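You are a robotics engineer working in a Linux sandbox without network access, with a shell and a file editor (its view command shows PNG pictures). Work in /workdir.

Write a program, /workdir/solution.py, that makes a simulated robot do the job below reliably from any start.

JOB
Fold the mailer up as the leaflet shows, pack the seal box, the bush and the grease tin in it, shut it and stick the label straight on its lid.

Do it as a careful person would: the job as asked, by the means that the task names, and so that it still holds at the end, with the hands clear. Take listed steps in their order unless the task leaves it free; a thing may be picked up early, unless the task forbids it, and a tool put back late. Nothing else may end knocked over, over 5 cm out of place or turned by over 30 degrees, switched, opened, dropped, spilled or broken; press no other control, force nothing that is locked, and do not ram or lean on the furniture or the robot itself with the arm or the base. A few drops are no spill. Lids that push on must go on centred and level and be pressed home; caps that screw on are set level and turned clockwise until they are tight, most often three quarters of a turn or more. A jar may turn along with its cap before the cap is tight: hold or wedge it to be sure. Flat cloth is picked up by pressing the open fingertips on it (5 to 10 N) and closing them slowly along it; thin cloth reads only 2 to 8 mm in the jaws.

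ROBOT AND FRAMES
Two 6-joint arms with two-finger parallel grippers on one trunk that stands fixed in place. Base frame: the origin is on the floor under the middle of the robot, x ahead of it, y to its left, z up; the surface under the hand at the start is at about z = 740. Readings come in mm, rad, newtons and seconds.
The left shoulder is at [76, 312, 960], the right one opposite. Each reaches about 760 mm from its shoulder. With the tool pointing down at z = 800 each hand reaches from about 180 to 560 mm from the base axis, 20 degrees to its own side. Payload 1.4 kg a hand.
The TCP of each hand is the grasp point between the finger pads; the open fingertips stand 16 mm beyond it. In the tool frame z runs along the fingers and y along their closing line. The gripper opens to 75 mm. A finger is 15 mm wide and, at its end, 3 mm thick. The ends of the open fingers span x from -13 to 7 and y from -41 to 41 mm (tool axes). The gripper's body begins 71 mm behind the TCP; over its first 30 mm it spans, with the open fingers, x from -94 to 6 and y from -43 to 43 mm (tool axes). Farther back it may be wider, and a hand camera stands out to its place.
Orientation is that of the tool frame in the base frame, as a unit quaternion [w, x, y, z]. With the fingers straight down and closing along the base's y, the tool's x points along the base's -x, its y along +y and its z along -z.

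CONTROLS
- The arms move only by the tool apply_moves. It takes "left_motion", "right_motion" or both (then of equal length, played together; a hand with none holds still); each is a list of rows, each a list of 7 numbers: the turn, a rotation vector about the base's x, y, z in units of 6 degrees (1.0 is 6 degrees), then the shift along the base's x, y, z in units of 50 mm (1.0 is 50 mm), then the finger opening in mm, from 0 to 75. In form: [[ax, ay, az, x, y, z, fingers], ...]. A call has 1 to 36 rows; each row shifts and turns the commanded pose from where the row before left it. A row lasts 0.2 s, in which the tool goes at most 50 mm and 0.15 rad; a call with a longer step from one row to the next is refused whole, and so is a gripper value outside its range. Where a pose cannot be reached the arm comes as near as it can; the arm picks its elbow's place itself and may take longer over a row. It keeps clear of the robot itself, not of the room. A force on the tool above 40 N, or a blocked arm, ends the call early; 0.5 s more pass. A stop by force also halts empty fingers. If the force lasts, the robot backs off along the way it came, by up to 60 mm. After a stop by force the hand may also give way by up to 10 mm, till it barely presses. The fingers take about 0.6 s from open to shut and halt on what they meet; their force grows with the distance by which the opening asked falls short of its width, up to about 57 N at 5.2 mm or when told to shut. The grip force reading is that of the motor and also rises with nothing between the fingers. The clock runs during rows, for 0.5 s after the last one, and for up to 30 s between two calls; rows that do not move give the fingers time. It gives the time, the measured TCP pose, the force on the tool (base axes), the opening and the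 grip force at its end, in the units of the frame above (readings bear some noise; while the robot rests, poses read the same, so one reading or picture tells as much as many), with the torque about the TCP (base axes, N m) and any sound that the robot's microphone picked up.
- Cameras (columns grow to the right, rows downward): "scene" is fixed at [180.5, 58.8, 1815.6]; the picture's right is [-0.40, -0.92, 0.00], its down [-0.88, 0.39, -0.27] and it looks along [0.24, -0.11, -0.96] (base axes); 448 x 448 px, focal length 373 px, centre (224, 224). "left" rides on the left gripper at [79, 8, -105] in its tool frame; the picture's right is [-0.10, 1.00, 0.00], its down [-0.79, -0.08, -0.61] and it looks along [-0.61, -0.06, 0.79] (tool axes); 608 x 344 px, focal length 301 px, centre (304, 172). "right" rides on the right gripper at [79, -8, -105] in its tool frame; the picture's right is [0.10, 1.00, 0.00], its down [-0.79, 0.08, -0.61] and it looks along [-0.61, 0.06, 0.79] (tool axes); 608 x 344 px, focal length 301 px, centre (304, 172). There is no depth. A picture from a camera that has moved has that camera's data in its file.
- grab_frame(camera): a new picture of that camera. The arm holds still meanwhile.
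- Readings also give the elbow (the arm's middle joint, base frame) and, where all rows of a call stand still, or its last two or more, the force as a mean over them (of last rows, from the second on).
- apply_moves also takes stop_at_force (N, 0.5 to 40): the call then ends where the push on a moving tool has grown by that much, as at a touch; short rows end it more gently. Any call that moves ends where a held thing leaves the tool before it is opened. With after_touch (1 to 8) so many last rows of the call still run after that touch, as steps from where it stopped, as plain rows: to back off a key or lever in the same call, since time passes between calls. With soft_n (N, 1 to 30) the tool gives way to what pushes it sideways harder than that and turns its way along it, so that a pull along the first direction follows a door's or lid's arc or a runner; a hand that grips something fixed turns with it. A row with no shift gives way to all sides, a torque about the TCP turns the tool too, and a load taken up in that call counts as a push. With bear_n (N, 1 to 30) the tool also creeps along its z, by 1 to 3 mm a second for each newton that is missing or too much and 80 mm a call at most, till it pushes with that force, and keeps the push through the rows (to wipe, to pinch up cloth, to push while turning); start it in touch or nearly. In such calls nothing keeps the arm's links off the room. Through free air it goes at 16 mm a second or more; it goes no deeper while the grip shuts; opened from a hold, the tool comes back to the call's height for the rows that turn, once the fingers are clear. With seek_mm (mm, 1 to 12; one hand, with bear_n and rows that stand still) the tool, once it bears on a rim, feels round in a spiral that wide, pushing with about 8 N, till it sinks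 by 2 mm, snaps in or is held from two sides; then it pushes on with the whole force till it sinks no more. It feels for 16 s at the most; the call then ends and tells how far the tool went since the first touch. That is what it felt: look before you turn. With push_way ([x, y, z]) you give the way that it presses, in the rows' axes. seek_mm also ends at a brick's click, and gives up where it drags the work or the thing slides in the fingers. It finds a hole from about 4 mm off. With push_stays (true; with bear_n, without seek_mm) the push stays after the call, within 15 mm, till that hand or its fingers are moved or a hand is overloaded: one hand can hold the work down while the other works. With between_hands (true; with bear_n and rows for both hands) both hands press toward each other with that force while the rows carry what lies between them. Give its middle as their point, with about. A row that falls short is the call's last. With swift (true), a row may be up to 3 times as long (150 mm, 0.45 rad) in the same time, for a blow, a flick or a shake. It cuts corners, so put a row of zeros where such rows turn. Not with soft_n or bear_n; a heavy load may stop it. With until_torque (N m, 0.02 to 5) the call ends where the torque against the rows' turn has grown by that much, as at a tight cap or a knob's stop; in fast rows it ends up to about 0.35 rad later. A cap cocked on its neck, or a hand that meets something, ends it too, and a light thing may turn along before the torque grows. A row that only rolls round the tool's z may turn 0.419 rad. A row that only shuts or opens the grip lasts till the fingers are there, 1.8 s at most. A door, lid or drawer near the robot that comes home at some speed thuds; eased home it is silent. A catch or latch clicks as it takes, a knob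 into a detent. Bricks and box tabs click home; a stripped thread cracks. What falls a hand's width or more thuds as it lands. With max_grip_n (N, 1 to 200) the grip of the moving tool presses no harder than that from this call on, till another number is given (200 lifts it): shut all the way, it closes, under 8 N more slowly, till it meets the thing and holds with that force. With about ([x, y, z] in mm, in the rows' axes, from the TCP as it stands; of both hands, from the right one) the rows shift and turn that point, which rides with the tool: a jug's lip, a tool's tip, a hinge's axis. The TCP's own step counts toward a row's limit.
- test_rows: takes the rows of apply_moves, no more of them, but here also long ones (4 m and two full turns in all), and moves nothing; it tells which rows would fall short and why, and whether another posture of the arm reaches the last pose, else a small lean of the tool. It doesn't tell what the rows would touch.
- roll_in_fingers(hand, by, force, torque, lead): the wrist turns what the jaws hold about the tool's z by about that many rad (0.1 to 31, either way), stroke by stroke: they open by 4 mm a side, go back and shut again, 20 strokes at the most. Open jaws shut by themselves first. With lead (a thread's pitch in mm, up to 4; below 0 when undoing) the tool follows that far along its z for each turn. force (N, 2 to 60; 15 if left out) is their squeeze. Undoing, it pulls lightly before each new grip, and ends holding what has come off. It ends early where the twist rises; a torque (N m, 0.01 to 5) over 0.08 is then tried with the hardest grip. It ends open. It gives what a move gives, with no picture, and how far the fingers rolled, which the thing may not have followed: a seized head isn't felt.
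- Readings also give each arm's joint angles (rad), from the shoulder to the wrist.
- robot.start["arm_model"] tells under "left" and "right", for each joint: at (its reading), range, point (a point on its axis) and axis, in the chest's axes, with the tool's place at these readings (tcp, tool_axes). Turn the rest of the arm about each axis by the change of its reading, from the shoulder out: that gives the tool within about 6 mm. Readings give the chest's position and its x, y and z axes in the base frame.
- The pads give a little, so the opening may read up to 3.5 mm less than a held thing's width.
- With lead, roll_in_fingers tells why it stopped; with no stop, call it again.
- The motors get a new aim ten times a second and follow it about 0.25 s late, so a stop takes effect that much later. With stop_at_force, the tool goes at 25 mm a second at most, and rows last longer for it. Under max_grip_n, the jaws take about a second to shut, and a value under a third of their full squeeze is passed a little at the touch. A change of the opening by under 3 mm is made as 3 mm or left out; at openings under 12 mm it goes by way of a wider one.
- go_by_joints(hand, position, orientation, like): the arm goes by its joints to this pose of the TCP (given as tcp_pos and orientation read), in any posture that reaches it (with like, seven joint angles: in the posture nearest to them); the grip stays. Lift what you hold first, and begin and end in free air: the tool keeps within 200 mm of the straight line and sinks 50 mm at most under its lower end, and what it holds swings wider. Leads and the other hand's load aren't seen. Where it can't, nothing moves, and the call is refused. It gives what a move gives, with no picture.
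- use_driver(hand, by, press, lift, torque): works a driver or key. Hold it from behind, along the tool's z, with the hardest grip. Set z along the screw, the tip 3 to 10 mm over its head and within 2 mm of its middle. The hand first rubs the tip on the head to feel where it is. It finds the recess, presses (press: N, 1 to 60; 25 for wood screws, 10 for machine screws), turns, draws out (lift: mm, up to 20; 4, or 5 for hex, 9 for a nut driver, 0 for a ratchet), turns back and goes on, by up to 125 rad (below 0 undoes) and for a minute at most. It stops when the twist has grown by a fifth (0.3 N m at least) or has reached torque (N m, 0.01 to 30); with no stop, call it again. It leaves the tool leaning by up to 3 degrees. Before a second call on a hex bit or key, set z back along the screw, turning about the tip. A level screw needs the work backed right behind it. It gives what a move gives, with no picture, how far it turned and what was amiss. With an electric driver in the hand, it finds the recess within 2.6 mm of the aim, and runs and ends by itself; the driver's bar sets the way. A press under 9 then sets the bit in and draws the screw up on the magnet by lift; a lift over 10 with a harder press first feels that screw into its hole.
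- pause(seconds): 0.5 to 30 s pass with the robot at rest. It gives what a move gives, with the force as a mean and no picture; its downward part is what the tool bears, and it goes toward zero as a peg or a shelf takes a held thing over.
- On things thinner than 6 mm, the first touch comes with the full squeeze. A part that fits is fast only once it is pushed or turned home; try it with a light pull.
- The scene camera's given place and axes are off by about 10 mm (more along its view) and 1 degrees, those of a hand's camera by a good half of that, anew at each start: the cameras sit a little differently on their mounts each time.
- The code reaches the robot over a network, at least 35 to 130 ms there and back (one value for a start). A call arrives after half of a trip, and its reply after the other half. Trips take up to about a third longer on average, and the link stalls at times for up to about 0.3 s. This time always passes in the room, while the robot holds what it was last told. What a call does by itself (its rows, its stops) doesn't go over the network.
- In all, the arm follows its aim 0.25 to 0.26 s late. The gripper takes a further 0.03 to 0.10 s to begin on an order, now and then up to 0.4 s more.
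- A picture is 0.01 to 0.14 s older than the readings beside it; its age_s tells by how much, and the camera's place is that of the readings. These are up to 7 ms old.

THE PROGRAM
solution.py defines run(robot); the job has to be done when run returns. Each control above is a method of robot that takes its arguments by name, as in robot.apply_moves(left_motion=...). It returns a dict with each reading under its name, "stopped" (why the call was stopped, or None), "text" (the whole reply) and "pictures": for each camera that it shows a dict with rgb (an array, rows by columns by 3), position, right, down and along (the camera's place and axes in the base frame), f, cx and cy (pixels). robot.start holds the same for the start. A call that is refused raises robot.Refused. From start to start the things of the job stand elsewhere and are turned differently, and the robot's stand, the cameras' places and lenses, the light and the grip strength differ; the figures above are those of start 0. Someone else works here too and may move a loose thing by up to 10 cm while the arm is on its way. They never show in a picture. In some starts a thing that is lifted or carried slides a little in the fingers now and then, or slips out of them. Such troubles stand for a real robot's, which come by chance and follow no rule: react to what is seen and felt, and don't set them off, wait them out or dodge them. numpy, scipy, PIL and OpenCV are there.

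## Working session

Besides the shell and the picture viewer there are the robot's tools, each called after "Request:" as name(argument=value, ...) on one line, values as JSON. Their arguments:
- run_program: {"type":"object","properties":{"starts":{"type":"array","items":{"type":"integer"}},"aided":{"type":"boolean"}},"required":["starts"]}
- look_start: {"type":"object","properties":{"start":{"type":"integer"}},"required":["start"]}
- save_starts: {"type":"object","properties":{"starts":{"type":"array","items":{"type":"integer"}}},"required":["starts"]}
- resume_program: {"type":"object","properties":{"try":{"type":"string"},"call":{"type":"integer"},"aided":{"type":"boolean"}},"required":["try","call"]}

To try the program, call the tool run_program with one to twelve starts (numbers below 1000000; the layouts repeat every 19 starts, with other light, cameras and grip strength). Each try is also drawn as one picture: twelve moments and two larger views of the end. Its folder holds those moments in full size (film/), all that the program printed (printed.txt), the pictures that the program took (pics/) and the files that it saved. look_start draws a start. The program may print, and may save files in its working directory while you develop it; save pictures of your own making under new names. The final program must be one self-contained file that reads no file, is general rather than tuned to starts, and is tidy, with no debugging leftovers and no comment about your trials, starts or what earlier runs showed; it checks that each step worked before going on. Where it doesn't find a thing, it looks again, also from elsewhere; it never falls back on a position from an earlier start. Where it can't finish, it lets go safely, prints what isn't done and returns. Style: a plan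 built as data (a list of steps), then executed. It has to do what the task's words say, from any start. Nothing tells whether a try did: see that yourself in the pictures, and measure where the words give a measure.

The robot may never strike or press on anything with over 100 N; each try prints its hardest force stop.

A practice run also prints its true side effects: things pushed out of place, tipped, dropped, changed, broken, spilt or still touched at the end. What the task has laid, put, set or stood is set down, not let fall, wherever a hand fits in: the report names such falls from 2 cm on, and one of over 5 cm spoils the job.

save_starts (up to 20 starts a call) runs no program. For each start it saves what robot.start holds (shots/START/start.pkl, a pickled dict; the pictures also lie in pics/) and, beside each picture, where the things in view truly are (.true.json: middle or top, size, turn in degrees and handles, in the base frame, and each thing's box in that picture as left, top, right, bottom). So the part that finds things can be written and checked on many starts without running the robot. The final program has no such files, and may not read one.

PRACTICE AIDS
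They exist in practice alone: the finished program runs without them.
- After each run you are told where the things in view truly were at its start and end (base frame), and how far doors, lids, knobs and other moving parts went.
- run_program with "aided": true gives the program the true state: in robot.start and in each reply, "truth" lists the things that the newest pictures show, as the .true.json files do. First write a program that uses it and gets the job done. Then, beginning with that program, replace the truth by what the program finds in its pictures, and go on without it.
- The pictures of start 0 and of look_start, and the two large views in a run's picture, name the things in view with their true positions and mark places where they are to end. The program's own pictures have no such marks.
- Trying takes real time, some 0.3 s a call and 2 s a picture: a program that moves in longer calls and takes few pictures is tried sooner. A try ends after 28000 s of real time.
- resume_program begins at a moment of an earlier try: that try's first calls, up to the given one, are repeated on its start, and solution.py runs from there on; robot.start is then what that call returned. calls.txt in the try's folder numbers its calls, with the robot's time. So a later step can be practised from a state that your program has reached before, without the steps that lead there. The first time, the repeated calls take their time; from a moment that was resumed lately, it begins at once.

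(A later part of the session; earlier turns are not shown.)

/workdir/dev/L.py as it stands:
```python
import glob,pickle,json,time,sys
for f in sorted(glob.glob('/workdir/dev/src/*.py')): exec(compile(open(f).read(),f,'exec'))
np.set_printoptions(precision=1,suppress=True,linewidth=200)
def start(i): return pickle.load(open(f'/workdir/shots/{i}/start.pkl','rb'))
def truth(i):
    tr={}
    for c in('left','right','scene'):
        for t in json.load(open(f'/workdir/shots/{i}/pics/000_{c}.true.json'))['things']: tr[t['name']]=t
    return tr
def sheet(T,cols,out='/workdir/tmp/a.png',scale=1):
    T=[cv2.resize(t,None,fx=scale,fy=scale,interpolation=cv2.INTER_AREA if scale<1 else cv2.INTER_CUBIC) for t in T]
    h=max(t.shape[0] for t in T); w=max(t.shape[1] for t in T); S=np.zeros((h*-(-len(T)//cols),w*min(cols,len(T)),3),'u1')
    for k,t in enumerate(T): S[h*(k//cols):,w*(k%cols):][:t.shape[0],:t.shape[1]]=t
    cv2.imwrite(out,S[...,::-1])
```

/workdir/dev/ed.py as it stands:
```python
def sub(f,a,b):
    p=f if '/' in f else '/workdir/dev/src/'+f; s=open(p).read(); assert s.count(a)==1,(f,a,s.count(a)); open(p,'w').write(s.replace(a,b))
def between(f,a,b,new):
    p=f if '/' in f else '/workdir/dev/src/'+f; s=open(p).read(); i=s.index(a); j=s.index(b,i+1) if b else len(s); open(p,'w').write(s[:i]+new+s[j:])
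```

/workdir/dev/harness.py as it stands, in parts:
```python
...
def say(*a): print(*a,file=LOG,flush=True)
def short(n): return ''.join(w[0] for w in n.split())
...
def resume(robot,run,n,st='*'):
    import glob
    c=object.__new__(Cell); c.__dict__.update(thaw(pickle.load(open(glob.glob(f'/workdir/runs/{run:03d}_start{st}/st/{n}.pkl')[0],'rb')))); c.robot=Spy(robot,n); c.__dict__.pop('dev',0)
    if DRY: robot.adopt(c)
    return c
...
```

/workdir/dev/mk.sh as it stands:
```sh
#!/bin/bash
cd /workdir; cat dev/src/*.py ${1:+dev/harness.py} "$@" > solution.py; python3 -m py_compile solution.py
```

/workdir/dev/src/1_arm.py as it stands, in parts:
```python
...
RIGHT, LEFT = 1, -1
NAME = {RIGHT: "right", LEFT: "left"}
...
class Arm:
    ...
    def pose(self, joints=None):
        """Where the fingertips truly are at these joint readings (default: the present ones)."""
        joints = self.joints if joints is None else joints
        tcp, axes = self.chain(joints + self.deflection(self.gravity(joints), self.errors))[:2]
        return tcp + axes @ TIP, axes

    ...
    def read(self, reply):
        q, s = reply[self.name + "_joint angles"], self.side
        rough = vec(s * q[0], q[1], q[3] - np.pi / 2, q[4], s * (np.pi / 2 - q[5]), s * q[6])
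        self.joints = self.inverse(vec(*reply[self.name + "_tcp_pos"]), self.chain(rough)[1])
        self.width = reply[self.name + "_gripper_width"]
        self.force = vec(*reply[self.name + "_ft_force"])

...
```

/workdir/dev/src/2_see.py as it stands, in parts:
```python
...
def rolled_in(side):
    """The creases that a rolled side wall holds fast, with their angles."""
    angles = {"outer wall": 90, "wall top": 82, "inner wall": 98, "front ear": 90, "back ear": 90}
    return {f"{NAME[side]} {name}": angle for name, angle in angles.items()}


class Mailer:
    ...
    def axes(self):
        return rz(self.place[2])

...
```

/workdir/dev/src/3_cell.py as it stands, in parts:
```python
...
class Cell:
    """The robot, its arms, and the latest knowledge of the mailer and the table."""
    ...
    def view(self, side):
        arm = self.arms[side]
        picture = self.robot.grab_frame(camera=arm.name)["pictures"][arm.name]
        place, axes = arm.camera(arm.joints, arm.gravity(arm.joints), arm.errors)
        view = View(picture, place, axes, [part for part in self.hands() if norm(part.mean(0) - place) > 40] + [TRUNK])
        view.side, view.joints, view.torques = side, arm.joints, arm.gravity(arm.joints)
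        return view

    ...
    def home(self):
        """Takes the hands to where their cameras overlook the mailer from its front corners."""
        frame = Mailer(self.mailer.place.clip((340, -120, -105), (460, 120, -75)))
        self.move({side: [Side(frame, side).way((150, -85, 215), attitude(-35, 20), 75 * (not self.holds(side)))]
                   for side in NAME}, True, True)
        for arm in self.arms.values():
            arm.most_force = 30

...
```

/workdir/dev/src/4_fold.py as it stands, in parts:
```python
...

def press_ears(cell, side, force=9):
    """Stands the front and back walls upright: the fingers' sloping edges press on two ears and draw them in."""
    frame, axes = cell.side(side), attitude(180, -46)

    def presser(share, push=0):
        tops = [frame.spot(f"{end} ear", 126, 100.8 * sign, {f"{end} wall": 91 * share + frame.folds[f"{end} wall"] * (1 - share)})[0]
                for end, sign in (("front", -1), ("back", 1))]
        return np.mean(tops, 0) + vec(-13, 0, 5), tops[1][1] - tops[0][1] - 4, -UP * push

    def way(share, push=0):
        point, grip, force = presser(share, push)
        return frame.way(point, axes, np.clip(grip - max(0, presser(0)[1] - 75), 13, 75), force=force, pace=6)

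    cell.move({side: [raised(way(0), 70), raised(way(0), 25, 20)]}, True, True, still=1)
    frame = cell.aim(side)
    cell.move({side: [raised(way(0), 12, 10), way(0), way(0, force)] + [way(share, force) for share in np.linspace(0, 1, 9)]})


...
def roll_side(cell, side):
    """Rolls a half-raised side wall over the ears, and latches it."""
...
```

View /workdir/tmp/a.png

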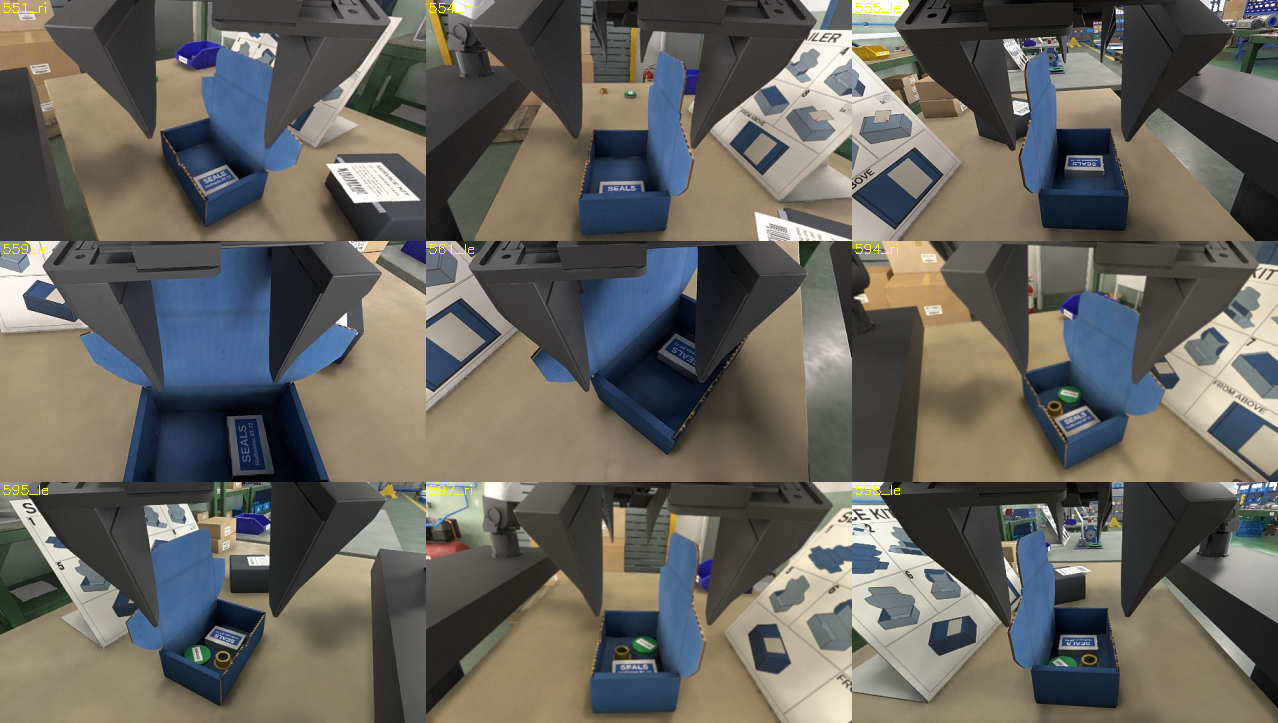

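```bash
cd /workdir; cat dev/tv.py; sed -n 1,414p dev/src/2_see.py | grep -v '^$' | sed -n 1,290p
```

```text
"""tv.py run n1,n2 [ranges] : offline tracker test on recorded views; draws model edges"""
exec(open('/workdir/dev/L.py').read())
def fix(v,run,n):
    if v.rgb is None: v.rgb=cv2.imread(glob.glob(f'/workdir/runs/{run}/v/{n:03d}_*.png')[0])[...,::-1].copy(); v.hidden=np.unpackbits(v.hidden).reshape(v.rgb.shape[:2])>0
def load(run,n):
    run=str(run); run+='*'*('start' not in run)
    d=pickle.load(open(glob.glob(f'/workdir/runs/{run}/v/{n:03d}.pkl')[0],'rb')); v=object.__new__(View); v.__dict__.update(d['v']); fix(v,run,n); v.__dict__.setdefault('read',(v.place,v.axes)); v.place,v.axes=v.read
    return v,Mailer(*d['m']),d['truth']
def draw(m,v,k=2):
    im=cv2.resize(v.rgb,None,fx=k,fy=k,interpolation=cv2.INTER_CUBIC); n,f,p,a=m.edges(v); found,drop=find_edges(*v.blueness,p,a,2)
    for q,d in zip(p,drop):
        if np.isfinite(d): cv2.circle(im,tuple(int(x) for x in (q+.5)*k),1,(0,255,0) if d>.55 else (255,0,0),-1)
    return im[::-1,::-1].copy()
def short(n): return ''.join(w[0] for w in n.split())
def report(m,T):
    t=T.get('mailer'); return (m.place-(*t['centre'][:2],t['yaw']) if t else m.place),{short(k):(round(a),round(T.get('mailer '+k,{}).get('now',-99))) for k,a in m.folds.items() if abs(a)>3 or abs(T.get('mailer '+k,{}).get('now',0))>3}
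if __name__=='__main__' and len(sys.argv)>2:
    L=[load(sys.argv[1],int(n)) for n in sys.argv[2].split(',')]; V=[l[0] for l in L]; T={}
    for l in L: T.update(l[2])
    t=time.time(); m,sh=track(L[0][1],V,eval(sys.argv[3]) if len(sys.argv)>3 else {},(30,30,10)); print(*report(m,T),round(sh,2),round(time.time()-t,1),[(v.place-v.read[0],turn_of(v.axes@v.read[1].T)) for v in V]); sheet([draw(m,v) for v in V],1)
# ---------------------------------------------------------------- pictures
def outward(project, points, tangents, normals):
    """Pixel positions of edge points and the unit normals there that point the way of `normals`."""
    pixels = project(points)
    across = unit((project(points + tangents) - pixels)[:, ::-1] * (1, -1))
    return pixels, across * np.sign(((project(points + normals) - pixels) * across).sum(1))[:, None]
def sample(image, pixels, order=1):
    return map_coordinates(image, [pixels[..., 1], pixels[..., 0]], order=order, cval=np.nan, output=float)
def find_edges(image, inside, pixels, normals, reach):
    """Seeks, within `reach` px along each normal, where `image` drops on leaving the mask `inside`.
    Returns the places and the drops as a share of the level within (nan where nothing is seen).
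    """
    steps = np.arange(-reach - 3, reach + 3.1, 0.5)
    probes = pixels[:, None] + normals[:, None] * steps[:, None]
    level = sample(image, probes)
    drop = (level[:, 3:-9] - level[:, 9:-3]) / np.maximum(level[:, 1:-11], 20)
    drop *= sample(inside, probes[:, 1:-11], 0)
    merit = np.minimum(np.nan_to_num(drop), 1) + 0.05 * np.nan_to_num(drop) - 0.35 * np.abs(steps[6:-6]) / reach
    rows, best = np.arange(len(pixels))[:, None], merit.argmax(1)[:, None]
    around = best + 6 + np.arange(-4, 4)
    slope = np.nan_to_num(level[rows, around] - level[rows, around + 1]).clip(0) + 1e-6
    offset = (slope * (steps[around] + 0.25)).sum(1) / slope.sum(1)
    return pixels + normals * offset[:, None], drop[rows, best][:, 0]
class View:
    """A picture, its camera's pose, and what the hands hide in it."""
    def __init__(self, picture, place, axes, hands):
        self.rgb, self.place, self.axes, self.read = picture["rgb"], place, axes, (place, axes)
        self.focal, self.centre = picture["f"], vec(picture["cx"], picture["cy"]) - 0.5
        self.hidden = np.zeros(self.rgb.shape[:2], np.uint8)
        for corners in hands:
            between = filled(corners, 5)
            ahead = between[(between - place) @ axes[:, 2] > 15]
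            if len(ahead) > 2:
                cv2.fillConvexPoly(self.hidden, cv2.convexHull(self.project(ahead).astype(np.int32)), 1)
        self.hidden = cv2.dilate(self.hidden, np.ones((13, 13), np.uint8)) > 0
    def project(self, points, place=None, axes=None):
        local = (points - (self.place if place is None else place)) @ (self.axes if axes is None else axes)
        return local[..., :2] / np.maximum(local[..., 2:], 1) * self.focal + self.centre
    def rays(self, pixels):
        return unit(np.c_[(pixels - self.centre) / self.focal, np.ones(len(pixels))] @ self.axes.T)
    def on_plane(self, pixels, height):
        rays = self.rays(np.asarray(pixels, float).reshape(-1, 2))
        return self.place + rays * ((height - self.place[2]) / np.minimum(rays[:, 2:], -1e-3))
    @cached_property
    def blueness(self):
        """How much blue exceeds red, and where the picture has the card's colour (nan if hidden)."""
        red, green, blue = np.moveaxis(self.rgb.astype(np.float32), 2, 0)
        excess = blue - red
        card = (excess > 0.2 * (blue + red) + 4) & (green - red > 0.2 * excess)
        return np.where(self.hidden, np.nan, excess), np.where(self.hidden, np.nan, card)
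    @cached_property
    def votes(self):
        """1 where the picture has the card's colour, -1 where it has another, 0 where it is hidden."""
        return np.nan_to_num(2 * self.blueness[1] - 1).astype(np.int8)
# ---------------------------------------------------------------- the mailer
CARD, PIXELS_PER_POINT = 2.6, 25
Panel = namedtuple("Panel", "parent hinge out corners")
def mailer_panels():
    """The blank's panels: what each hangs on, a point of its crease, the way out from it, its outline."""
    def both(half):
        return half + [(-u, v) for u, v in half[::-1]]
    def flip(corners, u_sign, v_sign=1):
        return [(u * u_sign, v * v_sign) for u, v in corners][::u_sign * v_sign]
    def strip(u0, half0, u1, half1):
        return [(u0, -half0), (u1, -half1), (u1, half1), (u0, half0)]
    ear = [(87.3, 57), (130, 57.5), (136.6, 61), (136.6, 94.8), (111.7, 109), (87.3, 110.6)]
    wing = [(80, 114.5), (86.8, 116.7), (98.5, 122), (109, 131.3), (119, 143.8), (129.1, 159.8),
            (129.2, 193.8), (80, 211.1)]
    tuck = [(74.8, 218.3), (74.8, 249.4), (72.8, 257.6), (68.5, 264.1), (62.5, 268.7), (54.1, 270.9)]
    panels = {
        "floor": Panel(None, (0, 54), (0, -1), both([(90.8, -54), (90.8, 54)])),
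        "front wall": Panel("floor", (0, -54), (0, -1),
                            both([(4, -102), (9, -106), (11, -112.5), (87.3, -112.5), (87.3, -54)])),
        "back wall": Panel("floor", (0, 54), (0, 1), both([(87.3, 54), (87.3, 113)])),
        "lid": Panel("back wall", (0, 113), (0, 1), both([(80, 113), (80, 218.3)])),
        "tuck flap": Panel("lid", (0, 218.3), (0, 1), both(tuck)),
    }
    for s, side in NAME.items():
        for name, parent, u, corners in (
                ("front ear", "front wall", 87.3, flip(ear, 1, -1)),
                ("back ear", "back wall", 87.3, ear),
                ("lid wing", "lid", 80, wing),
                ("outer wall", "floor", 90.8, strip(90.8, 55.3, 150, 55.3)),
                ("wall top", side + " outer wall", 150, strip(150, 51.3, 156.6, 51)),
                ("inner wall", side + " wall top", 156.6, strip(156.6, 51, 212.4, 48.2))):
            panels[f"{side} {name}"] = Panel(parent, (s * u, 0), (s, 0), flip(corners, s))
    return panels
PANELS = mailer_panels()
RASTER_ORIGIN = vec(220, 120)
def blank_raster():
    """The flat blank at 1 px per mm, each panel filled with its number."""
    raster = np.full((400, 440), -1, np.int16)
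    for number, panel in enumerate(PANELS.values()):
        cv2.fillPoly(raster, [np.round(panel.corners + RASTER_ORIGIN).astype(np.int32)], number)
    return raster
def blank_borders():
    """Points along the panels' borders: panel number, place, outward normal, and whether it is a cut."""
    rows = []
    for number, panel in enumerate(PANELS.values()):
        corners = np.array(panel.corners, float)
        for a, b in zip(corners, np.roll(corners, -1, 0)):
            along = unit(b - a)
            normal = vec(along[1], -along[0])
            for distance in np.arange(2.5, norm(b - a) - 2.4, 3.5):
                point = a + along * distance
                column, line = np.round(point + 1.6 * normal + RASTER_ORIGIN).astype(int)
                rows.append((number, *point, 0, *normal, 0, RASTER[line, column] < 0))
    rows = np.array(rows)
    return rows[:, 0].astype(int), rows[:, 1:4], rows[:, 4:7], rows[:, 7] > 0
RASTER = blank_raster()
BORDER_PANEL, BORDER_POINT, BORDER_NORMAL, BORDER_CUT = blank_borders()
OUTLINES = [np.pad(vec(*panel.corners), ((0, 0), (0, 1))) for panel in PANELS.values()]
def rolled_in(side):
    """The creases that a rolled side wall holds fast, with their angles."""
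    angles = {"outer wall": 90, "wall top": 82, "inner wall": 98, "front ear": 90, "back ear": 90}
    return {f"{NAME[side]} {name}": angle for name, angle in angles.items()}
class Mailer:
    """The mailer's place on the table (x, y, turn) and the angle of each crease; the floor's is its tilt backward."""
    def __init__(self, place, folds=None):
        self.place = vec(*place)
        self.folds = dict(folds or dict.fromkeys(PANELS, 0.0))
    def changed(self, shift=0, folds=()):
        return Mailer(self.place + shift, {**self.folds, **dict(folds)})
    @property
    def origin(self):
        return vec(*self.place[:2], TABLE)
    @property
    def axes(self):
        return rz(self.place[2])
    @property
    def walled(self):
        """The sides whose walls are rolled in."""
        return [side for side in NAME if all(abs(self.folds[name] - angle) < 25 for name, angle in rolled_in(side).items())]
    def frames(self):
        """For each panel, the turn and shift that take its middle sheet from the blank to the room."""
        frames = {None: (self.axes, self.origin + UP * CARD / 2)}
        for name, panel in PANELS.items():
            axes, shift = frames[panel.parent]
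            (out_u, out_v), hinge = panel.out, vec(*panel.hinge, 0)
            fold = ry(-out_u * self.folds[name]) if out_u else rx(out_v * self.folds[name])
            frames[name] = axes @ fold, shift + axes @ (hinge - fold @ hinge)
        return (np.array([frames[name][k] for name in PANELS]) for k in (0, 1))
    def points(self, numbers, flat):
        axes, shifts = self.frames()
        return np.einsum("nij,nj->ni", axes[numbers], flat) + shifts[numbers]
    def surface(self, spacing, without=()):
        """Points spread over the panels."""
        lines, columns = np.nonzero(~np.isin(RASTER[::spacing, ::spacing], (-1, *without)))
        flat = np.c_[np.c_[columns, lines] * spacing - RASTER_ORIGIN, np.zeros(len(lines))]
        return self.points(RASTER[lines * spacing, columns * spacing], flat)
    def depth(self, eye, rays):
        """How far each ray goes before it meets a panel."""
        axes, shifts = self.frames()
        eyes, local = np.einsum("pji,pj->pi", axes, eye - shifts), rays @ axes
        reach = -eyes[:, None, 2] / np.where(np.abs(local[..., 2]) < 1e-6, 1e-6, local[..., 2])
        spot = eyes[:, None, :2] + local[..., :2] * reach[..., None] + RASTER_ORIGIN
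        spot = np.round(spot.clip(0, (439, 399))).astype(int)
        met = (RASTER[spot[..., 1], spot[..., 0]] == np.arange(len(PANELS))[:, None]) & (reach > 0)
        return np.where(met, reach, np.inf).min(0)
    def edges(self, view, only=slice(None)):
        """The border points at which this view should show the card's colour end.
        Returns their panels, their places on the blank, their pixels and the outward normals there.
        """
        numbers, flat, cut = BORDER_PANEL[only], BORDER_POINT[only], BORDER_CUT[only]
        axes = next(self.frames())[numbers]
        faces = axes[:, :, 2]
        normals = np.einsum("nij,nj->ni", axes, BORDER_NORMAL[only])
        toward = view.place - self.points(numbers, flat)
        distance, facing = norm(toward), (unit(toward) * faces).sum(1)
        flat = flat + np.outer(np.sign(facing), UP * CARD / 2)
        points = self.points(numbers, flat)
        pixels, across = outward(view.project, points, np.cross(faces, normals), normals)
        seen = self.depth(view.place, unit(points - normals - view.place)) > distance - 3 - 3 / (abs(facing) + 0.01)
        alone = np.isinf(self.depth(view.place, view.rays(pixels + across * (2 + 3 * view.focal / distance)[:, None])))
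        rim = cut & ((unit(toward) * normals).sum(1) * CARD * view.focal / distance > 1.2)
        keep = seen & (alone | rim) & (abs(facing) > 0.15) & (toward @ view.axes[:, 2] < -30)
        return numbers[keep], flat[keep], pixels[keep], across[keep]
def match_edges(mailer, view, reach, only=slice(None)):
    """Pairs the mailer's borders with edges in a view; also tells how many were looked for."""
    numbers, flat, pixels, across = mailer.edges(view, only)
    found, drop = find_edges(*view.blueness, pixels, across, reach)
    good = np.nan_to_num(drop) > 0.55
    return (numbers[good], flat[good], found[good], across[good]), int(np.isfinite(drop).sum())
def support(mailer, views, reach=2, only=slice(None)):
    """How many border points show an edge where they should, and how many could."""
    matches = [match_edges(mailer, view, reach, only) for view in views]
    return vec(sum(len(match[0]) for match, _ in matches), sum(count for _, count in matches))
def cover(mailer, views):
    """How many pixels of the card's colour the mailer covers in the views, less how many others."""
    outlines, total = [flat @ axes.T + shift for flat, axes, shift in zip(OUTLINES, *mailer.frames())], 0
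    for view in views:
        mask = np.zeros(view.hidden.shape, np.uint8)
        for outline in outlines:
            cv2.fillPoly(mask, [(8 * view.project(outline)).astype(np.int32)], 1, shift=3)
        total += cv2.mean(view.votes, mask)[0] * cv2.countNonZero(mask)
    return total
def search_place(mailer, views, span):
    """The place within `span` (x, y, turn) at which most of the mailer lies on the card's colour."""
    body = (mailer.surface(12) - mailer.origin) @ mailer.axes
    maps = [np.pad(np.minimum(view.votes, 2 * view.votes), 1) for view in views]
    place = mailer.place
    for scale in (1, 0.2):
        dx, dy, turns = (np.linspace(-s, s, n) * scale for s, n in zip(span, (21, 21, 13)))
        shifts, scores = block(dx + place[0], dy + place[1], (TABLE,)), 0
        points = np.array([body @ rz(place[2] + turn).T + shifts[:, None] for turn in turns], np.float32)
        for view, merit in zip(views, maps):
            spot = (view.project(points) + 1.5).clip(0, np.array(merit.shape[::-1]) - 1).astype(int)
            scores = scores + merit[spot[..., 1], spot[..., 0]].sum(-1)
        turn, shift = np.unravel_index(np.argmax(scores), scores.shape)
        place = vec(*shifts[shift, :2], place[2] + turns[turn])
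    return Mailer(place, mailer.folds)
def refine(mailer, views, creases, reaches, give=0.2):
    """Fits the mailer's place, these creases and small errors of the cameras to the edges in the views.
    `give` is the weight, in px per mm, that keeps the place where it was. The views take their new poses.
    """
    count = 3 + len(creases)
    weights = np.r_[np.full(3, give), np.full(len(creases), 0.3), np.tile((1, 1, 1, 4, 4, 4), len(views))]
    def changed(x):
        folds = ((name, mailer.folds[name] + d) for name, d in zip(creases, x[3:]))
        return mailer.changed(x[:3], folds), [(view.read[0] + d[:3], rotation(d[3:]) @ view.read[1])
                                              for view, d in zip(views, x[count:].reshape(-1, 6))]
    x = np.concatenate([np.zeros(count)] + [np.r_[view.place - view.read[0], turn_of(view.axes @ view.read[1].T)]
                                            for view in views])
    fitted = mailer
    for reach in reaches:
        matches = [match_edges(fitted, view, reach)[0] for view in views]
        scale = max(reach / 4, 0.8)
        def misfit(x):
            trial, poses = changed(x)
            gaps = np.concatenate([((view.project(trial.points(numbers, flat), *pose) - found) * across).sum(1)
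                                   for view, pose, (numbers, flat, found, across) in zip(views, poses, matches)])
            return np.r_[np.sign(gaps) * np.sqrt(np.log1p((gaps / scale) ** 2)) * min(scale, 1), x * weights]
        x = least_squares(misfit, x, max_nfev=8).x
        fitted, poses = changed(x)
        for view, pose in zip(views, poses):
            view.place, view.axes = pose
    return fitted
def carried_by(*creases):
    """The numbers of the panels that turn with these creases."""
    family = list(creases)
    for name, panel in PANELS.items():
        family += [name] * (panel.parent in family)
    return [list(PANELS).index(name) for name in family]
def surprise(mailer, guess):
    """What it counts against a mailer that its creases are not as guessed, in border points."""
    return 2 * sum(np.log1p(((angle - guess.folds[name]) / 6) ** 2) for name, angle in mailer.folds.items())
def climb(guess, views, ranges):
    """Shifts a guess and turns its creases, in ever smaller steps, for as long as it covers the card better."""
    def merit(trial):
        return cover(trial, views) / PIXELS_PER_POINT - surprise(trial, guess)
    best, mailer = merit(guess), guess
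    for size, creases in ((16, ()), (8, ()), (4, ()), (4, ranges), (2, ranges), (1, ranges)):
        moves = [(sign * size * shift, (), 0) for shift in np.diag((1, 1, 0.4)) for sign in (1, -1)]
        moves += [(0, [name], 1.5 * sign * size) for name in creases for sign in (1, -1)]
        before = None
        while best != before:
            before = best
            for shift, names, turn in moves:
                trial = mailer.changed(shift, {name: np.clip(mailer.folds[name] + turn, *ranges[name]) for name in names})
                best, mailer = max((best, mailer), (merit(trial), trial), key=lambda entry: entry[0])
    return mailer
def likeness(mailer, guess, views, only=slice(None)):
    return support(mailer, views, 2, only) @ (1, -0.65) + cover(mailer, views) / PIXELS_PER_POINT - surprise(mailer, guess)
def scan_crease(mailer, guess, views, crease, low, high):
    """Tries a crease over its range and keeps the angle that the views bear out best."""
    only = np.isin(BORDER_PANEL, carried_by(crease))
    trials = [mailer.changed(folds={crease: angle}) for angle in np.arange(low, high + 1, 2.0)]
    return max(trials, key=lambda trial: likeness(trial, guess, views, only))
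def settle(guess, views, ranges):
    """Fits a guess at the mailer to the views. Returns its likeness, the mailer and the views with their new poses.
    The creases named in `ranges` may be anywhere within them, and other bent ones may have sprung back a little.
    """
    views, fast = [copy(view) for view in views], {name: a for side in guess.walled for name, a in rolled_in(side).items()}
    bent = {name: (min(a, 0.75 * a) - 6, max(a, 0.75 * a) + 6) for name, a in guess.folds.items() if abs(a) > 3}
    ranges = {name: ranges.get(name) or bent[name] for name in PANELS
              if name in {**bent, **ranges} and name not in fast and not name.endswith("top")}
    guess = guess.changed(folds=fast)
    mailer = refine(climb(guess, views, ranges), views, list(ranges), (6, 3))
    for name, limits in ranges.items():
        mailer = scan_crease(mailer, guess, views, name, *limits)
    mailer = refine(mailer, views, list(ranges), (4, 3))
    mailer = mailer.changed(folds={name: np.clip(mailer.folds[name], *limits) for name, limits in ranges.items()})
    return likeness(mailer, guess, views), mailer, views
def track(guesses, views, ranges):
    """The mailer as the views show it, and the share of its edges that they bear out."""
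    _, mailer, views = max((settle(guess, views, ranges) for guess in guesses), key=lambda entry: entry[0])
    found, sought = support(mailer, views)
    return mailer, found / max(sought, 100)
def locate_camera(mailer, view):
    """The camera's pose from the blank's outline, with a weight matrix for it; None if it won't fit."""
```

```bash
cd /workdir; cat > dev/x10.py <<'EOF'
def watch(c,names,sides=(RIGHT,)):
    mv=Cell.move
    def traced3(cell,paths,*a,**k):
        mv(cell,paths,*a,**k); T={}
        for s in sides: cell.view(s); T.update(cell.robot.fresh)
        m=T.get('mailer'); s=list(paths)[0]; ar=cell.arms[s]
        say(cell.robot.n,NAME[s][0],(cell.mailer.axes.T@(ar.pose()[0]-cell.mailer.origin)).round().astype(int),'w',round(ar.width),*[f"{short(k)}={T['mailer '+k]['now']:.0f}" for k in names if 'mailer '+k in T],m and (m['centre'],m['yaw'],m['tilt']))
    Cell.move=traced3
@guard
def run(robot):
    c=resume(robot,74,424,6); c.home(); watch(c,['front wall','back wall']+list(rolled_in(RIGHT)),(RIGHT,LEFT))
    roll_side(c,RIGHT)
EOF
dev/mk.sh dev/x10.py
```

```text
(no output)
```

Request:
resume_program(try="runs/074_start6", call=424, aided=true)

```text
start 6: the program ran to its end; ended at 931 s after 119 calls; force stops 0; side effects: none; picture: runs/077_start6/film.png
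truly, at the start (base frame, mm): mailer middle [253.0, -95.0, 741.0], turned -60.0 degrees; seal box middle [448.0, 298.0, 748.0], turned 79.0 degrees; mailer inside top [257.0, -93.0, 743.0], turned -60.0 degrees; bush middle [199.0, 301.0, 749.0], turned -67.0 degrees; grease tin middle [327.0, 217.0, 749.0], turned -26.0 degrees; label middle [356.0, -367.0, 815.0], turned -59.0 degrees; mailer back wall middle [326.0, -53.0, 741.0], turned to -0.0 degrees (shut 90.0, open 0.0); mailer right back ear middle [380.0, -151.0, 741.0], turned to 0.0 degrees (shut 90.0, open 0.0); mailer right outer wall middle [313.0, -199.0, 741.0], turned to -0.0 degrees (shut 90.0, open 0.0); mailer right wall top middle [329.0, -228.0, 741.0], turned to 0.0 degrees (shut 90.0, open 0.0); mailer front wall middle [181.0, -136.0, 741.0], turned to 0.0 degrees (shut 90.0, open 0.0); mailer right front ear middle [237.0, -232.0, 741.0], turned to -0.0 degrees (shut 90.0, open 0.0); mailer right inner wall middle [345.0, -256.0, 741.0], turned to 0.0 degrees (shut 90.0, open 0.0); mailer right lid wing middle [447.0, -100.0, 741.0], turned to 0.0 degrees (shut 90.0, open 0.0); mailer lid middle [397.0, -13.0, 741.0], turned to -0.0 degrees (shut 90.0, open 0.0); mailer left back ear middle [270.0, 43.0, 741.0], turned to 0.0 degrees (shut 90.0, open 0.0)
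truly, at the end (base frame, mm): mailer middle [430.0, 127.0, 741.0], turned -83.0 degrees; seal box middle [577.0, 321.0, 748.0], turned 23.0 degrees; mailer inside top [434.0, 127.0, 743.0], turned -83.0 degrees; bush middle [199.0, 301.0, 749.0], turned -67.0 degrees; label middle [356.0, -367.0, 815.0], turned -59.0 degrees; mailer right wall top middle [441.0, 40.0, 802.0], turned to 70.0 degrees (shut 90.0, open 0.0); mailer right inner wall middle [440.0, 44.0, 774.0], turned to 108.9 degrees (shut 90.0, open 0.0); mailer right outer wall middle [441.0, 37.0, 771.0], turned to 89.9 degrees (shut 90.0, open 0.0); mailer right front ear middle [410.0, 36.0, 770.0], turned to 89.5 degrees (shut 90.0, open 0.0); mailer left lid wing middle [487.0, 236.0, 852.0], turned to -0.0 degrees (shut 90.0, open 0.0); mailer right lid wing middle [509.0, 35.0, 853.0], turned to 7.8 degrees (shut 90.0, open 0.0); mailer right back ear middle [475.0, 44.0, 773.0], turned to 89.5 degrees (shut 90.0, open 0.0); mailer left back ear middle [454.0, 215.0, 773.0], turned to 96.7 degrees (shut 90.0, open 0.0); mailer lid middle [499.0, 135.0, 852.0], turned to -0.9 degrees (shut 90.0, open 0.0); mailer left front ear middle [389.0, 207.0, 770.0], turned to 95.9 degrees (shut 90.0, open 0.0); mailer front wall middle [376.0, 120.0, 771.0], turned to 88.3 degrees (shut 90.0, open 0.0)
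truly, parts that move: mailer back wall turns from 90 (shut) to 0 (open) degrees: -0 at the start, -0 to 140.2 on the way, 84 at the end; mailer right back ear turns from 90 (shut) to 0 (open) degrees: 0 at the start, -8.5 to 172 on the way, 89.5 at the end; mailer right outer wall turns from 90 (shut) to 0 (open) degrees: -0 at the start, -0 to 90.8 on the way, 89.9 at the end; mailer right wall top turns from 90 (shut) to 0 (open) degrees: 0 at the start, 0 to 77.6 on the way, 70 at the end; mailer front wall turns from 90 (shut) to 0 (open) degrees: 0 at the start, 0 to 121.1 on the way, 88.3 at the end; mailer right front ear turns from 90 (shut) to 0 (open) degrees: -0 at the start, -0 to 163.7 on the way, 89.5 at the end; mailer right inner wall turns from 90 (shut) to 0 (open) degrees: 0 at the start, 0 to 112.9 on the way, 108.9 at the end; mailer right lid wing turns from 90 (shut) to 0 (open) degrees: 0 at the start, -0.1 to 25.5 on the way, 7.8 at the end
```

```bash
cd /workdir; dev/lg.py 77 6
```

```text
#### 6 
428 l [-70 1 88] w 63 fw=72 bw=68 ([431, 119, 741], -84.0, 0)
aim l [-2 2 0] 0.4
432 l [-73 -1 48] w 25 fw=87 bw=80 ([430, 119, 741], -84.0, 0)
435 r [177 10 130] w 0 fw=87 bw=80 rwt=9 riw=1 ([431, 120, 741], -83.0, 0)
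438 r [167 -5 79] w 0 fw=87 bw=80 row=50 rwt=9 riw=1 rfe=94 ([431, 120, 741], -83.0, 0)
441 r [127 -5 99] w 0 fw=87 row=66 rwt=9 riw=1 rfe=94 rbe=93 ([431, 120, 742], -83.0, 0)
444 r [101 -7 100] w 0 fw=87 row=81 rwt=10 riw=2 rfe=94 rbe=93 ([431, 120, 742], -83.0, 0)
447 r [84 -8 93] w 13 fw=87 row=91 rwt=18 riw=8 rfe=94 rbe=93 ([431, 120, 742], -83.0, 0)
450 r [80 -5 86] w 30 fw=87 row=91 rwt=34 riw=12 rfe=94 rbe=93 ([432, 121, 741], -83.0, 0)
453 r [78 -6 79] w 43 fw=87 row=90 rwt=49 riw=13 rfe=94 rbe=93 ([432, 121, 741], -83.0, 0)
456 r [78 -6 69] w 64 fw=87 row=90 rwt=67 riw=13 rfe=94 rbe=93 ([432, 121, 741], -83.0, 0)
459 r [81 -6 58] w 70 fw=87 row=90 rwt=73 riw=28 rfe=94 rbe=94 ([432, 121, 741], -83.0, 0)
462 r [83 -7 45] w 60 fw=87 row=88 rwt=77 riw=50 rfe=94 rbe=90 ([432, 121, 741], -83.0, 0)
465 r [79 -6 42] w 54 fw=87 row=88 rwt=78 riw=52 rfe=94 rbe=89 ([432, 121, 741], -83.0, 0)
468 r [78 -6 38] w 31 fw=87 bw=81 row=88 rwt=76 riw=69 rfe=93 rbe=89 ([432, 121, 741], -83.0, 0)
471 r [76 -8 10] w 28 fw=88 bw=81 row=89 rwt=72 riw=89 rfe=91 rbe=89 ([432, 121, 742], -83.0, 0)
474 r [84 -7 9] w 9 fw=88 bw=82 row=90 rwt=69 riw=111 rfe=90 rbe=90 ([431, 123, 742], -83.0, 0)
477 r [84 -7 9] w 22 fw=88 bw=82 row=90 rwt=66 riw=107 rfe=90 rbe=90 ([431, 123, 741], -83.0, 0)
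480 r [75 -7 28] w 28 fw=88 bw=82 row=88 rwt=63 riw=94 rfe=89 rbe=89 ([431, 123, 741], -83.0, 0)
483 r [84 -7 29] w 9 fw=88 bw=82 row=90 rwt=69 riw=111 rfe=90 rbe=90 ([431, 124, 742], -83.0, 0)
486 r [85 -12 22] w 9 fw=88 bw=82 row=90 rwt=70 riw=110 rfe=90 rbe=90 ([431, 124, 741], -83.0, 0)
489 r [88 -12 10] w 22 fw=88 bw=82 row=90 rwt=69 riw=108 rfe=90 rbe=90 ([431, 124, 741], -83.0, 0)
492 r [77 -8 16] w 28 fw=88 bw=82 row=89 rwt=65 riw=99 rfe=89 rbe=89 ([431, 124, 741], -83.0, 0)
495 r [82 -7 16] w 8 fw=89 bw=83 row=90 rwt=69 riw=111 rfe=90 rbe=90 ([431, 126, 741], -83.0, 0)
498 r [83 -13 9] w 8 fw=89 bw=83 row=90 rwt=69 riw=111 rfe=90 rbe=90 ([431, 126, 741], -83.0, 0)
501 r [83 -6 10] w 22 fw=89 bw=83 row=90 rwt=68 riw=107 rfe=90 rbe=90 ([431, 126, 741], -83.0, 0)
504 r [76 -7 28] w 28 fw=89 bw=83 row=89 rwt=63 riw=98 rfe=89 rbe=89 ([431, 126, 741], -83.0, 0)
507 r [81 -6 31] w 9 fw=89 bw=83 row=90 rwt=68 riw=112 rfe=90 rbe=90 ([431, 127, 741], -83.0, 0)
510 r [83 -11 23] w 9 fw=89 bw=83 row=90 rwt=72 riw=108 rfe=90 rbe=90 ([431, 127, 741], -83.0, 0)
513 r [86 -13 9] w 23 fw=89 bw=83 row=90 rwt=69 riw=109 rfe=90 rbe=90 ([430, 126, 741], -83.0, 0)
516 r [79 -10 15] w 29 fw=89 bw=83 row=89 rwt=66 riw=103 rfe=89 rbe=89 ([430, 126, 741], -83.0, 0)
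519 r [81 -9 15] w 8 fw=89 bw=84 row=90 rwt=68 riw=112 rfe=90 rbe=90 ([430, 127, 742], -83.0, 0)
522 r [81 -14 4] w 9 fw=89 bw=84 row=90 rwt=70 riw=110 rfe=90 rbe=90 ([430, 127, 741], -83.0, 0)
525 r [86 -8 10] w 22 fw=89 bw=84 row=90 rwt=69 riw=110 rfe=90 rbe=90 ([430, 127, 741], -83.0, 0)
528 r [76 -7 27] w 28 fw=89 bw=84 row=89 rwt=63 riw=99 rfe=89 rbe=89 ([430, 127, 741], -83.0, 0)
531 r [80 -6 30] w 9 fw=90 bw=84 row=90 rwt=67 riw=113 rfe=90 rbe=90 ([430, 127, 741], -83.0, 0)
534 r [82 -11 22] w 9 fw=90 bw=84 row=90 rwt=74 riw=106 rfe=90 rbe=90 ([430, 127, 741], -83.0, 0)
537 r [86 -10 12] w 22 fw=90 bw=84 row=90 rwt=72 riw=107 rfe=90 rbe=90 ([430, 127, 742], -83.0, 0)
540 r [87 -7 89] w 22 fw=90 bw=84 row=90 rwt=70 riw=109 rfe=90 rbe=90 ([430, 127, 741], -83.0, 0)
543 l [-71 3 114] w 25 fw=88 row=90 rwt=70 riw=109 rfe=90 rbe=90 ([430, 127, 741], -83.0, 0)
```

```bash
cd /workdir; python3 - <<'EOF'
exec(open('dev/ed.py').read())
sub('4_fold.py','def press_ears(cell, side, force=9):','def press_ears(cell, side, force=18):')
s=open('dev/x10.py').read(); i=s.index('@guard'); open('dev/harness.py','a').write('\n'+s[:i]); open('dev/x10.py','w').write(s[i:])
EOF
dev/mk.sh dev/x10.py
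```

```text
(no output)
```

Request:
resume_program(try="runs/074_start6", call=424, aided=true)

```text
start 6: the program ran to its end; ended at 932 s after 119 calls; force stops 0; side effects: none; picture: runs/078_start6/film.png
truly, at the start (base frame, mm): mailer middle [253.0, -95.0, 741.0], turned -60.0 degrees; seal box middle [448.0, 298.0, 748.0], turned 79.0 degrees; mailer inside top [257.0, -93.0, 743.0], turned -60.0 degrees; bush middle [199.0, 301.0, 749.0], turned -67.0 degrees; grease tin middle [327.0, 217.0, 749.0], turned -26.0 degrees; label middle [356.0, -367.0, 815.0], turned -59.0 degrees; mailer back wall middle [326.0, -53.0, 741.0], turned to -0.0 degrees (shut 90.0, open 0.0); mailer right back ear middle [380.0, -151.0, 741.0], turned to 0.0 degrees (shut 90.0, open 0.0); mailer right outer wall middle [313.0, -199.0, 741.0], turned to -0.0 degrees (shut 90.0, open 0.0); mailer right wall top middle [329.0, -228.0, 741.0], turned to 0.0 degrees (shut 90.0, open 0.0); mailer front wall middle [181.0, -136.0, 741.0], turned to 0.0 degrees (shut 90.0, open 0.0); mailer right front ear middle [237.0, -232.0, 741.0], turned to -0.0 degrees (shut 90.0, open 0.0); mailer right inner wall middle [345.0, -256.0, 741.0], turned to 0.0 degrees (shut 90.0, open 0.0); mailer right lid wing middle [447.0, -100.0, 741.0], turned to 0.0 degrees (shut 90.0, open 0.0); mailer lid middle [397.0, -13.0, 741.0], turned to -0.0 degrees (shut 90.0, open 0.0); mailer left back ear middle [270.0, 43.0, 741.0], turned to 0.0 degrees (shut 90.0, open 0.0)
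truly, at the end (base frame, mm): mailer middle [429.0, 122.0, 741.0], turned -83.0 degrees; seal box middle [577.0, 321.0, 748.0], turned 23.0 degrees; mailer inside top [433.0, 123.0, 743.0], turned -83.0 degrees; bush middle [199.0, 301.0, 749.0], turned -67.0 degrees; label middle [356.0, -367.0, 815.0], turned -59.0 degrees; mailer right wall top middle [440.0, 35.0, 802.0], turned to 69.6 degrees (shut 90.0, open 0.0); mailer right inner wall middle [439.0, 39.0, 774.0], turned to 109.3 degrees (shut 90.0, open 0.0); mailer right outer wall middle [440.0, 32.0, 771.0], turned to 89.9 degrees (shut 90.0, open 0.0); mailer left lid wing middle [482.0, 231.0, 853.0], turned to -0.0 degrees (shut 90.0, open 0.0); mailer right front ear middle [410.0, 32.0, 769.0], turned to 89.5 degrees (shut 90.0, open 0.0); mailer right back ear middle [473.0, 39.0, 772.0], turned to 89.5 degrees (shut 90.0, open 0.0); mailer right lid wing middle [507.0, 30.0, 853.0], turned to -1.7 degrees (shut 90.0, open 0.0); mailer left back ear middle [452.0, 210.0, 772.0], turned to 96.7 degrees (shut 90.0, open 0.0); mailer lid middle [494.0, 130.0, 852.0], turned to -1.0 degrees (shut 90.0, open 0.0); mailer left front ear middle [389.0, 203.0, 769.0], turned to 96.0 degrees (shut 90.0, open 0.0); mailer front wall middle [376.0, 116.0, 771.0], turned to 91.4 degrees (shut 90.0, open 0.0)
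truly, parts that move: mailer back wall turns from 90 (shut) to 0 (open) degrees: -0 at the start, -0 to 84.9 on the way, 84.9 at the end; mailer right back ear turns from 90 (shut) to 0 (open) degrees: 0 at the start, 0 to 92.9 on the way, 89.5 at the end; mailer right outer wall turns from 90 (shut) to 0 (open) degrees: -0 at the start, -0 to 90.6 on the way, 89.9 at the end; mailer right wall top turns from 90 (shut) to 0 (open) degrees: 0 at the start, 0 to 89.9 on the way, 69.6 at the end; mailer front wall turns from 90 (shut) to 0 (open) degrees: 0 at the start, 0 to 91.5 on the way, 91.4 at the end; mailer right front ear turns from 90 (shut) to 0 (open) degrees: -0 at the start, -0 to 94 on the way, 89.5 at the end; mailer right inner wall turns from 90 (shut) to 0 (open) degrees: 0 at the start, 0 to 112.1 on the way, 109.3 at the end; mailer right lid wing turns from 90 (shut) to 0 (open) degrees: 0 at the start, -1.7 to 11.3 on the way, -1.7 at the end
```

```bash
cd /workdir; dev/lg.py 78 6 | sed 's/(\[.*//' | sed -n '2,5p;14,40p'
```

```text
428 l [-70 1 88] w 63 fw=72 bw=68 
aim l [-2 1 0] 0.5
432 l [-73 -1 44] w 24 fw=91 bw=83 
435 r [178 9 129] w 0 fw=91 bw=83 rwt=9 riw=1 
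462 r [81 -7 46] w 58 fw=91 row=87 rwt=83 riw=40 rfe=94 rbe=89 
465 r [80 -6 42] w 55 fw=91 row=87 rwt=85 riw=43 rfe=94 rbe=89 
468 r [80 -5 37] w 29 fw=91 row=89 rwt=90 riw=58 rfe=94 rbe=90 
471 r [79 -9 9] w 29 fw=91 bw=84 row=89 rwt=89 riw=72 rfe=91 rbe=89 
474 r [86 -7 9] w 9 fw=91 bw=84 row=90 rwt=69 riw=111 rfe=90 rbe=90 
477 r [85 -7 9] w 22 fw=91 bw=84 row=89 rwt=71 riw=102 rfe=90 rbe=90 
480 r [78 -7 28] w 28 fw=91 bw=84 row=88 rwt=69 riw=89 rfe=89 rbe=89 
483 r [86 -6 28] w 9 fw=91 bw=84 row=90 rwt=69 riw=111 rfe=90 rbe=90 
486 r [88 -14 3] w 9 fw=91 bw=84 row=90 rwt=70 riw=110 rfe=90 rbe=90 
489 r [90 -8 11] w 22 fw=91 bw=84 row=90 rwt=70 riw=109 rfe=90 rbe=90 
492 r [82 -8 15] w 28 fw=91 bw=84 row=90 rwt=70 riw=109 rfe=90 rbe=90 
495 r [86 -8 15] w 8 fw=91 bw=84 row=90 rwt=69 riw=111 rfe=90 rbe=90 
498 r [87 -14 8] w 8 fw=91 bw=84 row=90 rwt=70 riw=111 rfe=90 rbe=90 
501 r [88 -10 10] w 22 fw=91 bw=84 row=90 rwt=69 riw=106 rfe=90 rbe=90 
504 r [77 -7 28] w 29 fw=91 bw=84 row=88 rwt=67 riw=90 rfe=89 rbe=89 
507 r [86 -6 29] w 9 fw=91 bw=84 row=90 rwt=69 riw=111 rfe=90 rbe=90 
510 r [87 -11 22] w 9 fw=91 bw=84 row=90 rwt=69 riw=111 rfe=90 rbe=90 
513 r [87 -10 12] w 22 fw=91 bw=84 row=90 rwt=70 riw=105 rfe=90 rbe=90 
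516 r [79 -9 15] w 28 fw=92 bw=84 row=89 rwt=69 riw=95 rfe=90 rbe=90 
519 r [85 -9 14] w 8 fw=91 bw=84 row=90 rwt=68 riw=112 rfe=90 rbe=90 
522 r [86 -13 4] w 9 fw=91 bw=84 row=90 rwt=69 riw=111 rfe=90 rbe=90 
525 r [88 -7 10] w 22 fw=91 bw=85 row=90 rwt=69 riw=109 rfe=90 rbe=90 
528 r [78 -6 26] w 28 fw=92 bw=85 row=88 rwt=67 riw=93 rfe=90 rbe=90 
531 r [85 -5 29] w 9 fw=91 bw=85 row=90 rwt=69 riw=111 rfe=90 rbe=90 
534 r [86 -10 6] w 9 fw=91 bw=85 row=90 rwt=70 riw=110 rfe=90 rbe=90 
537 r [88 -7 13] w 22 fw=92 bw=85 row=90 rwt=70 riw=109 rfe=90 rbe=90 
540 r [90 -7 88] w 22 fw=92 row=90 rwt=70 riw=109 rfe=90 rbe=90 
```

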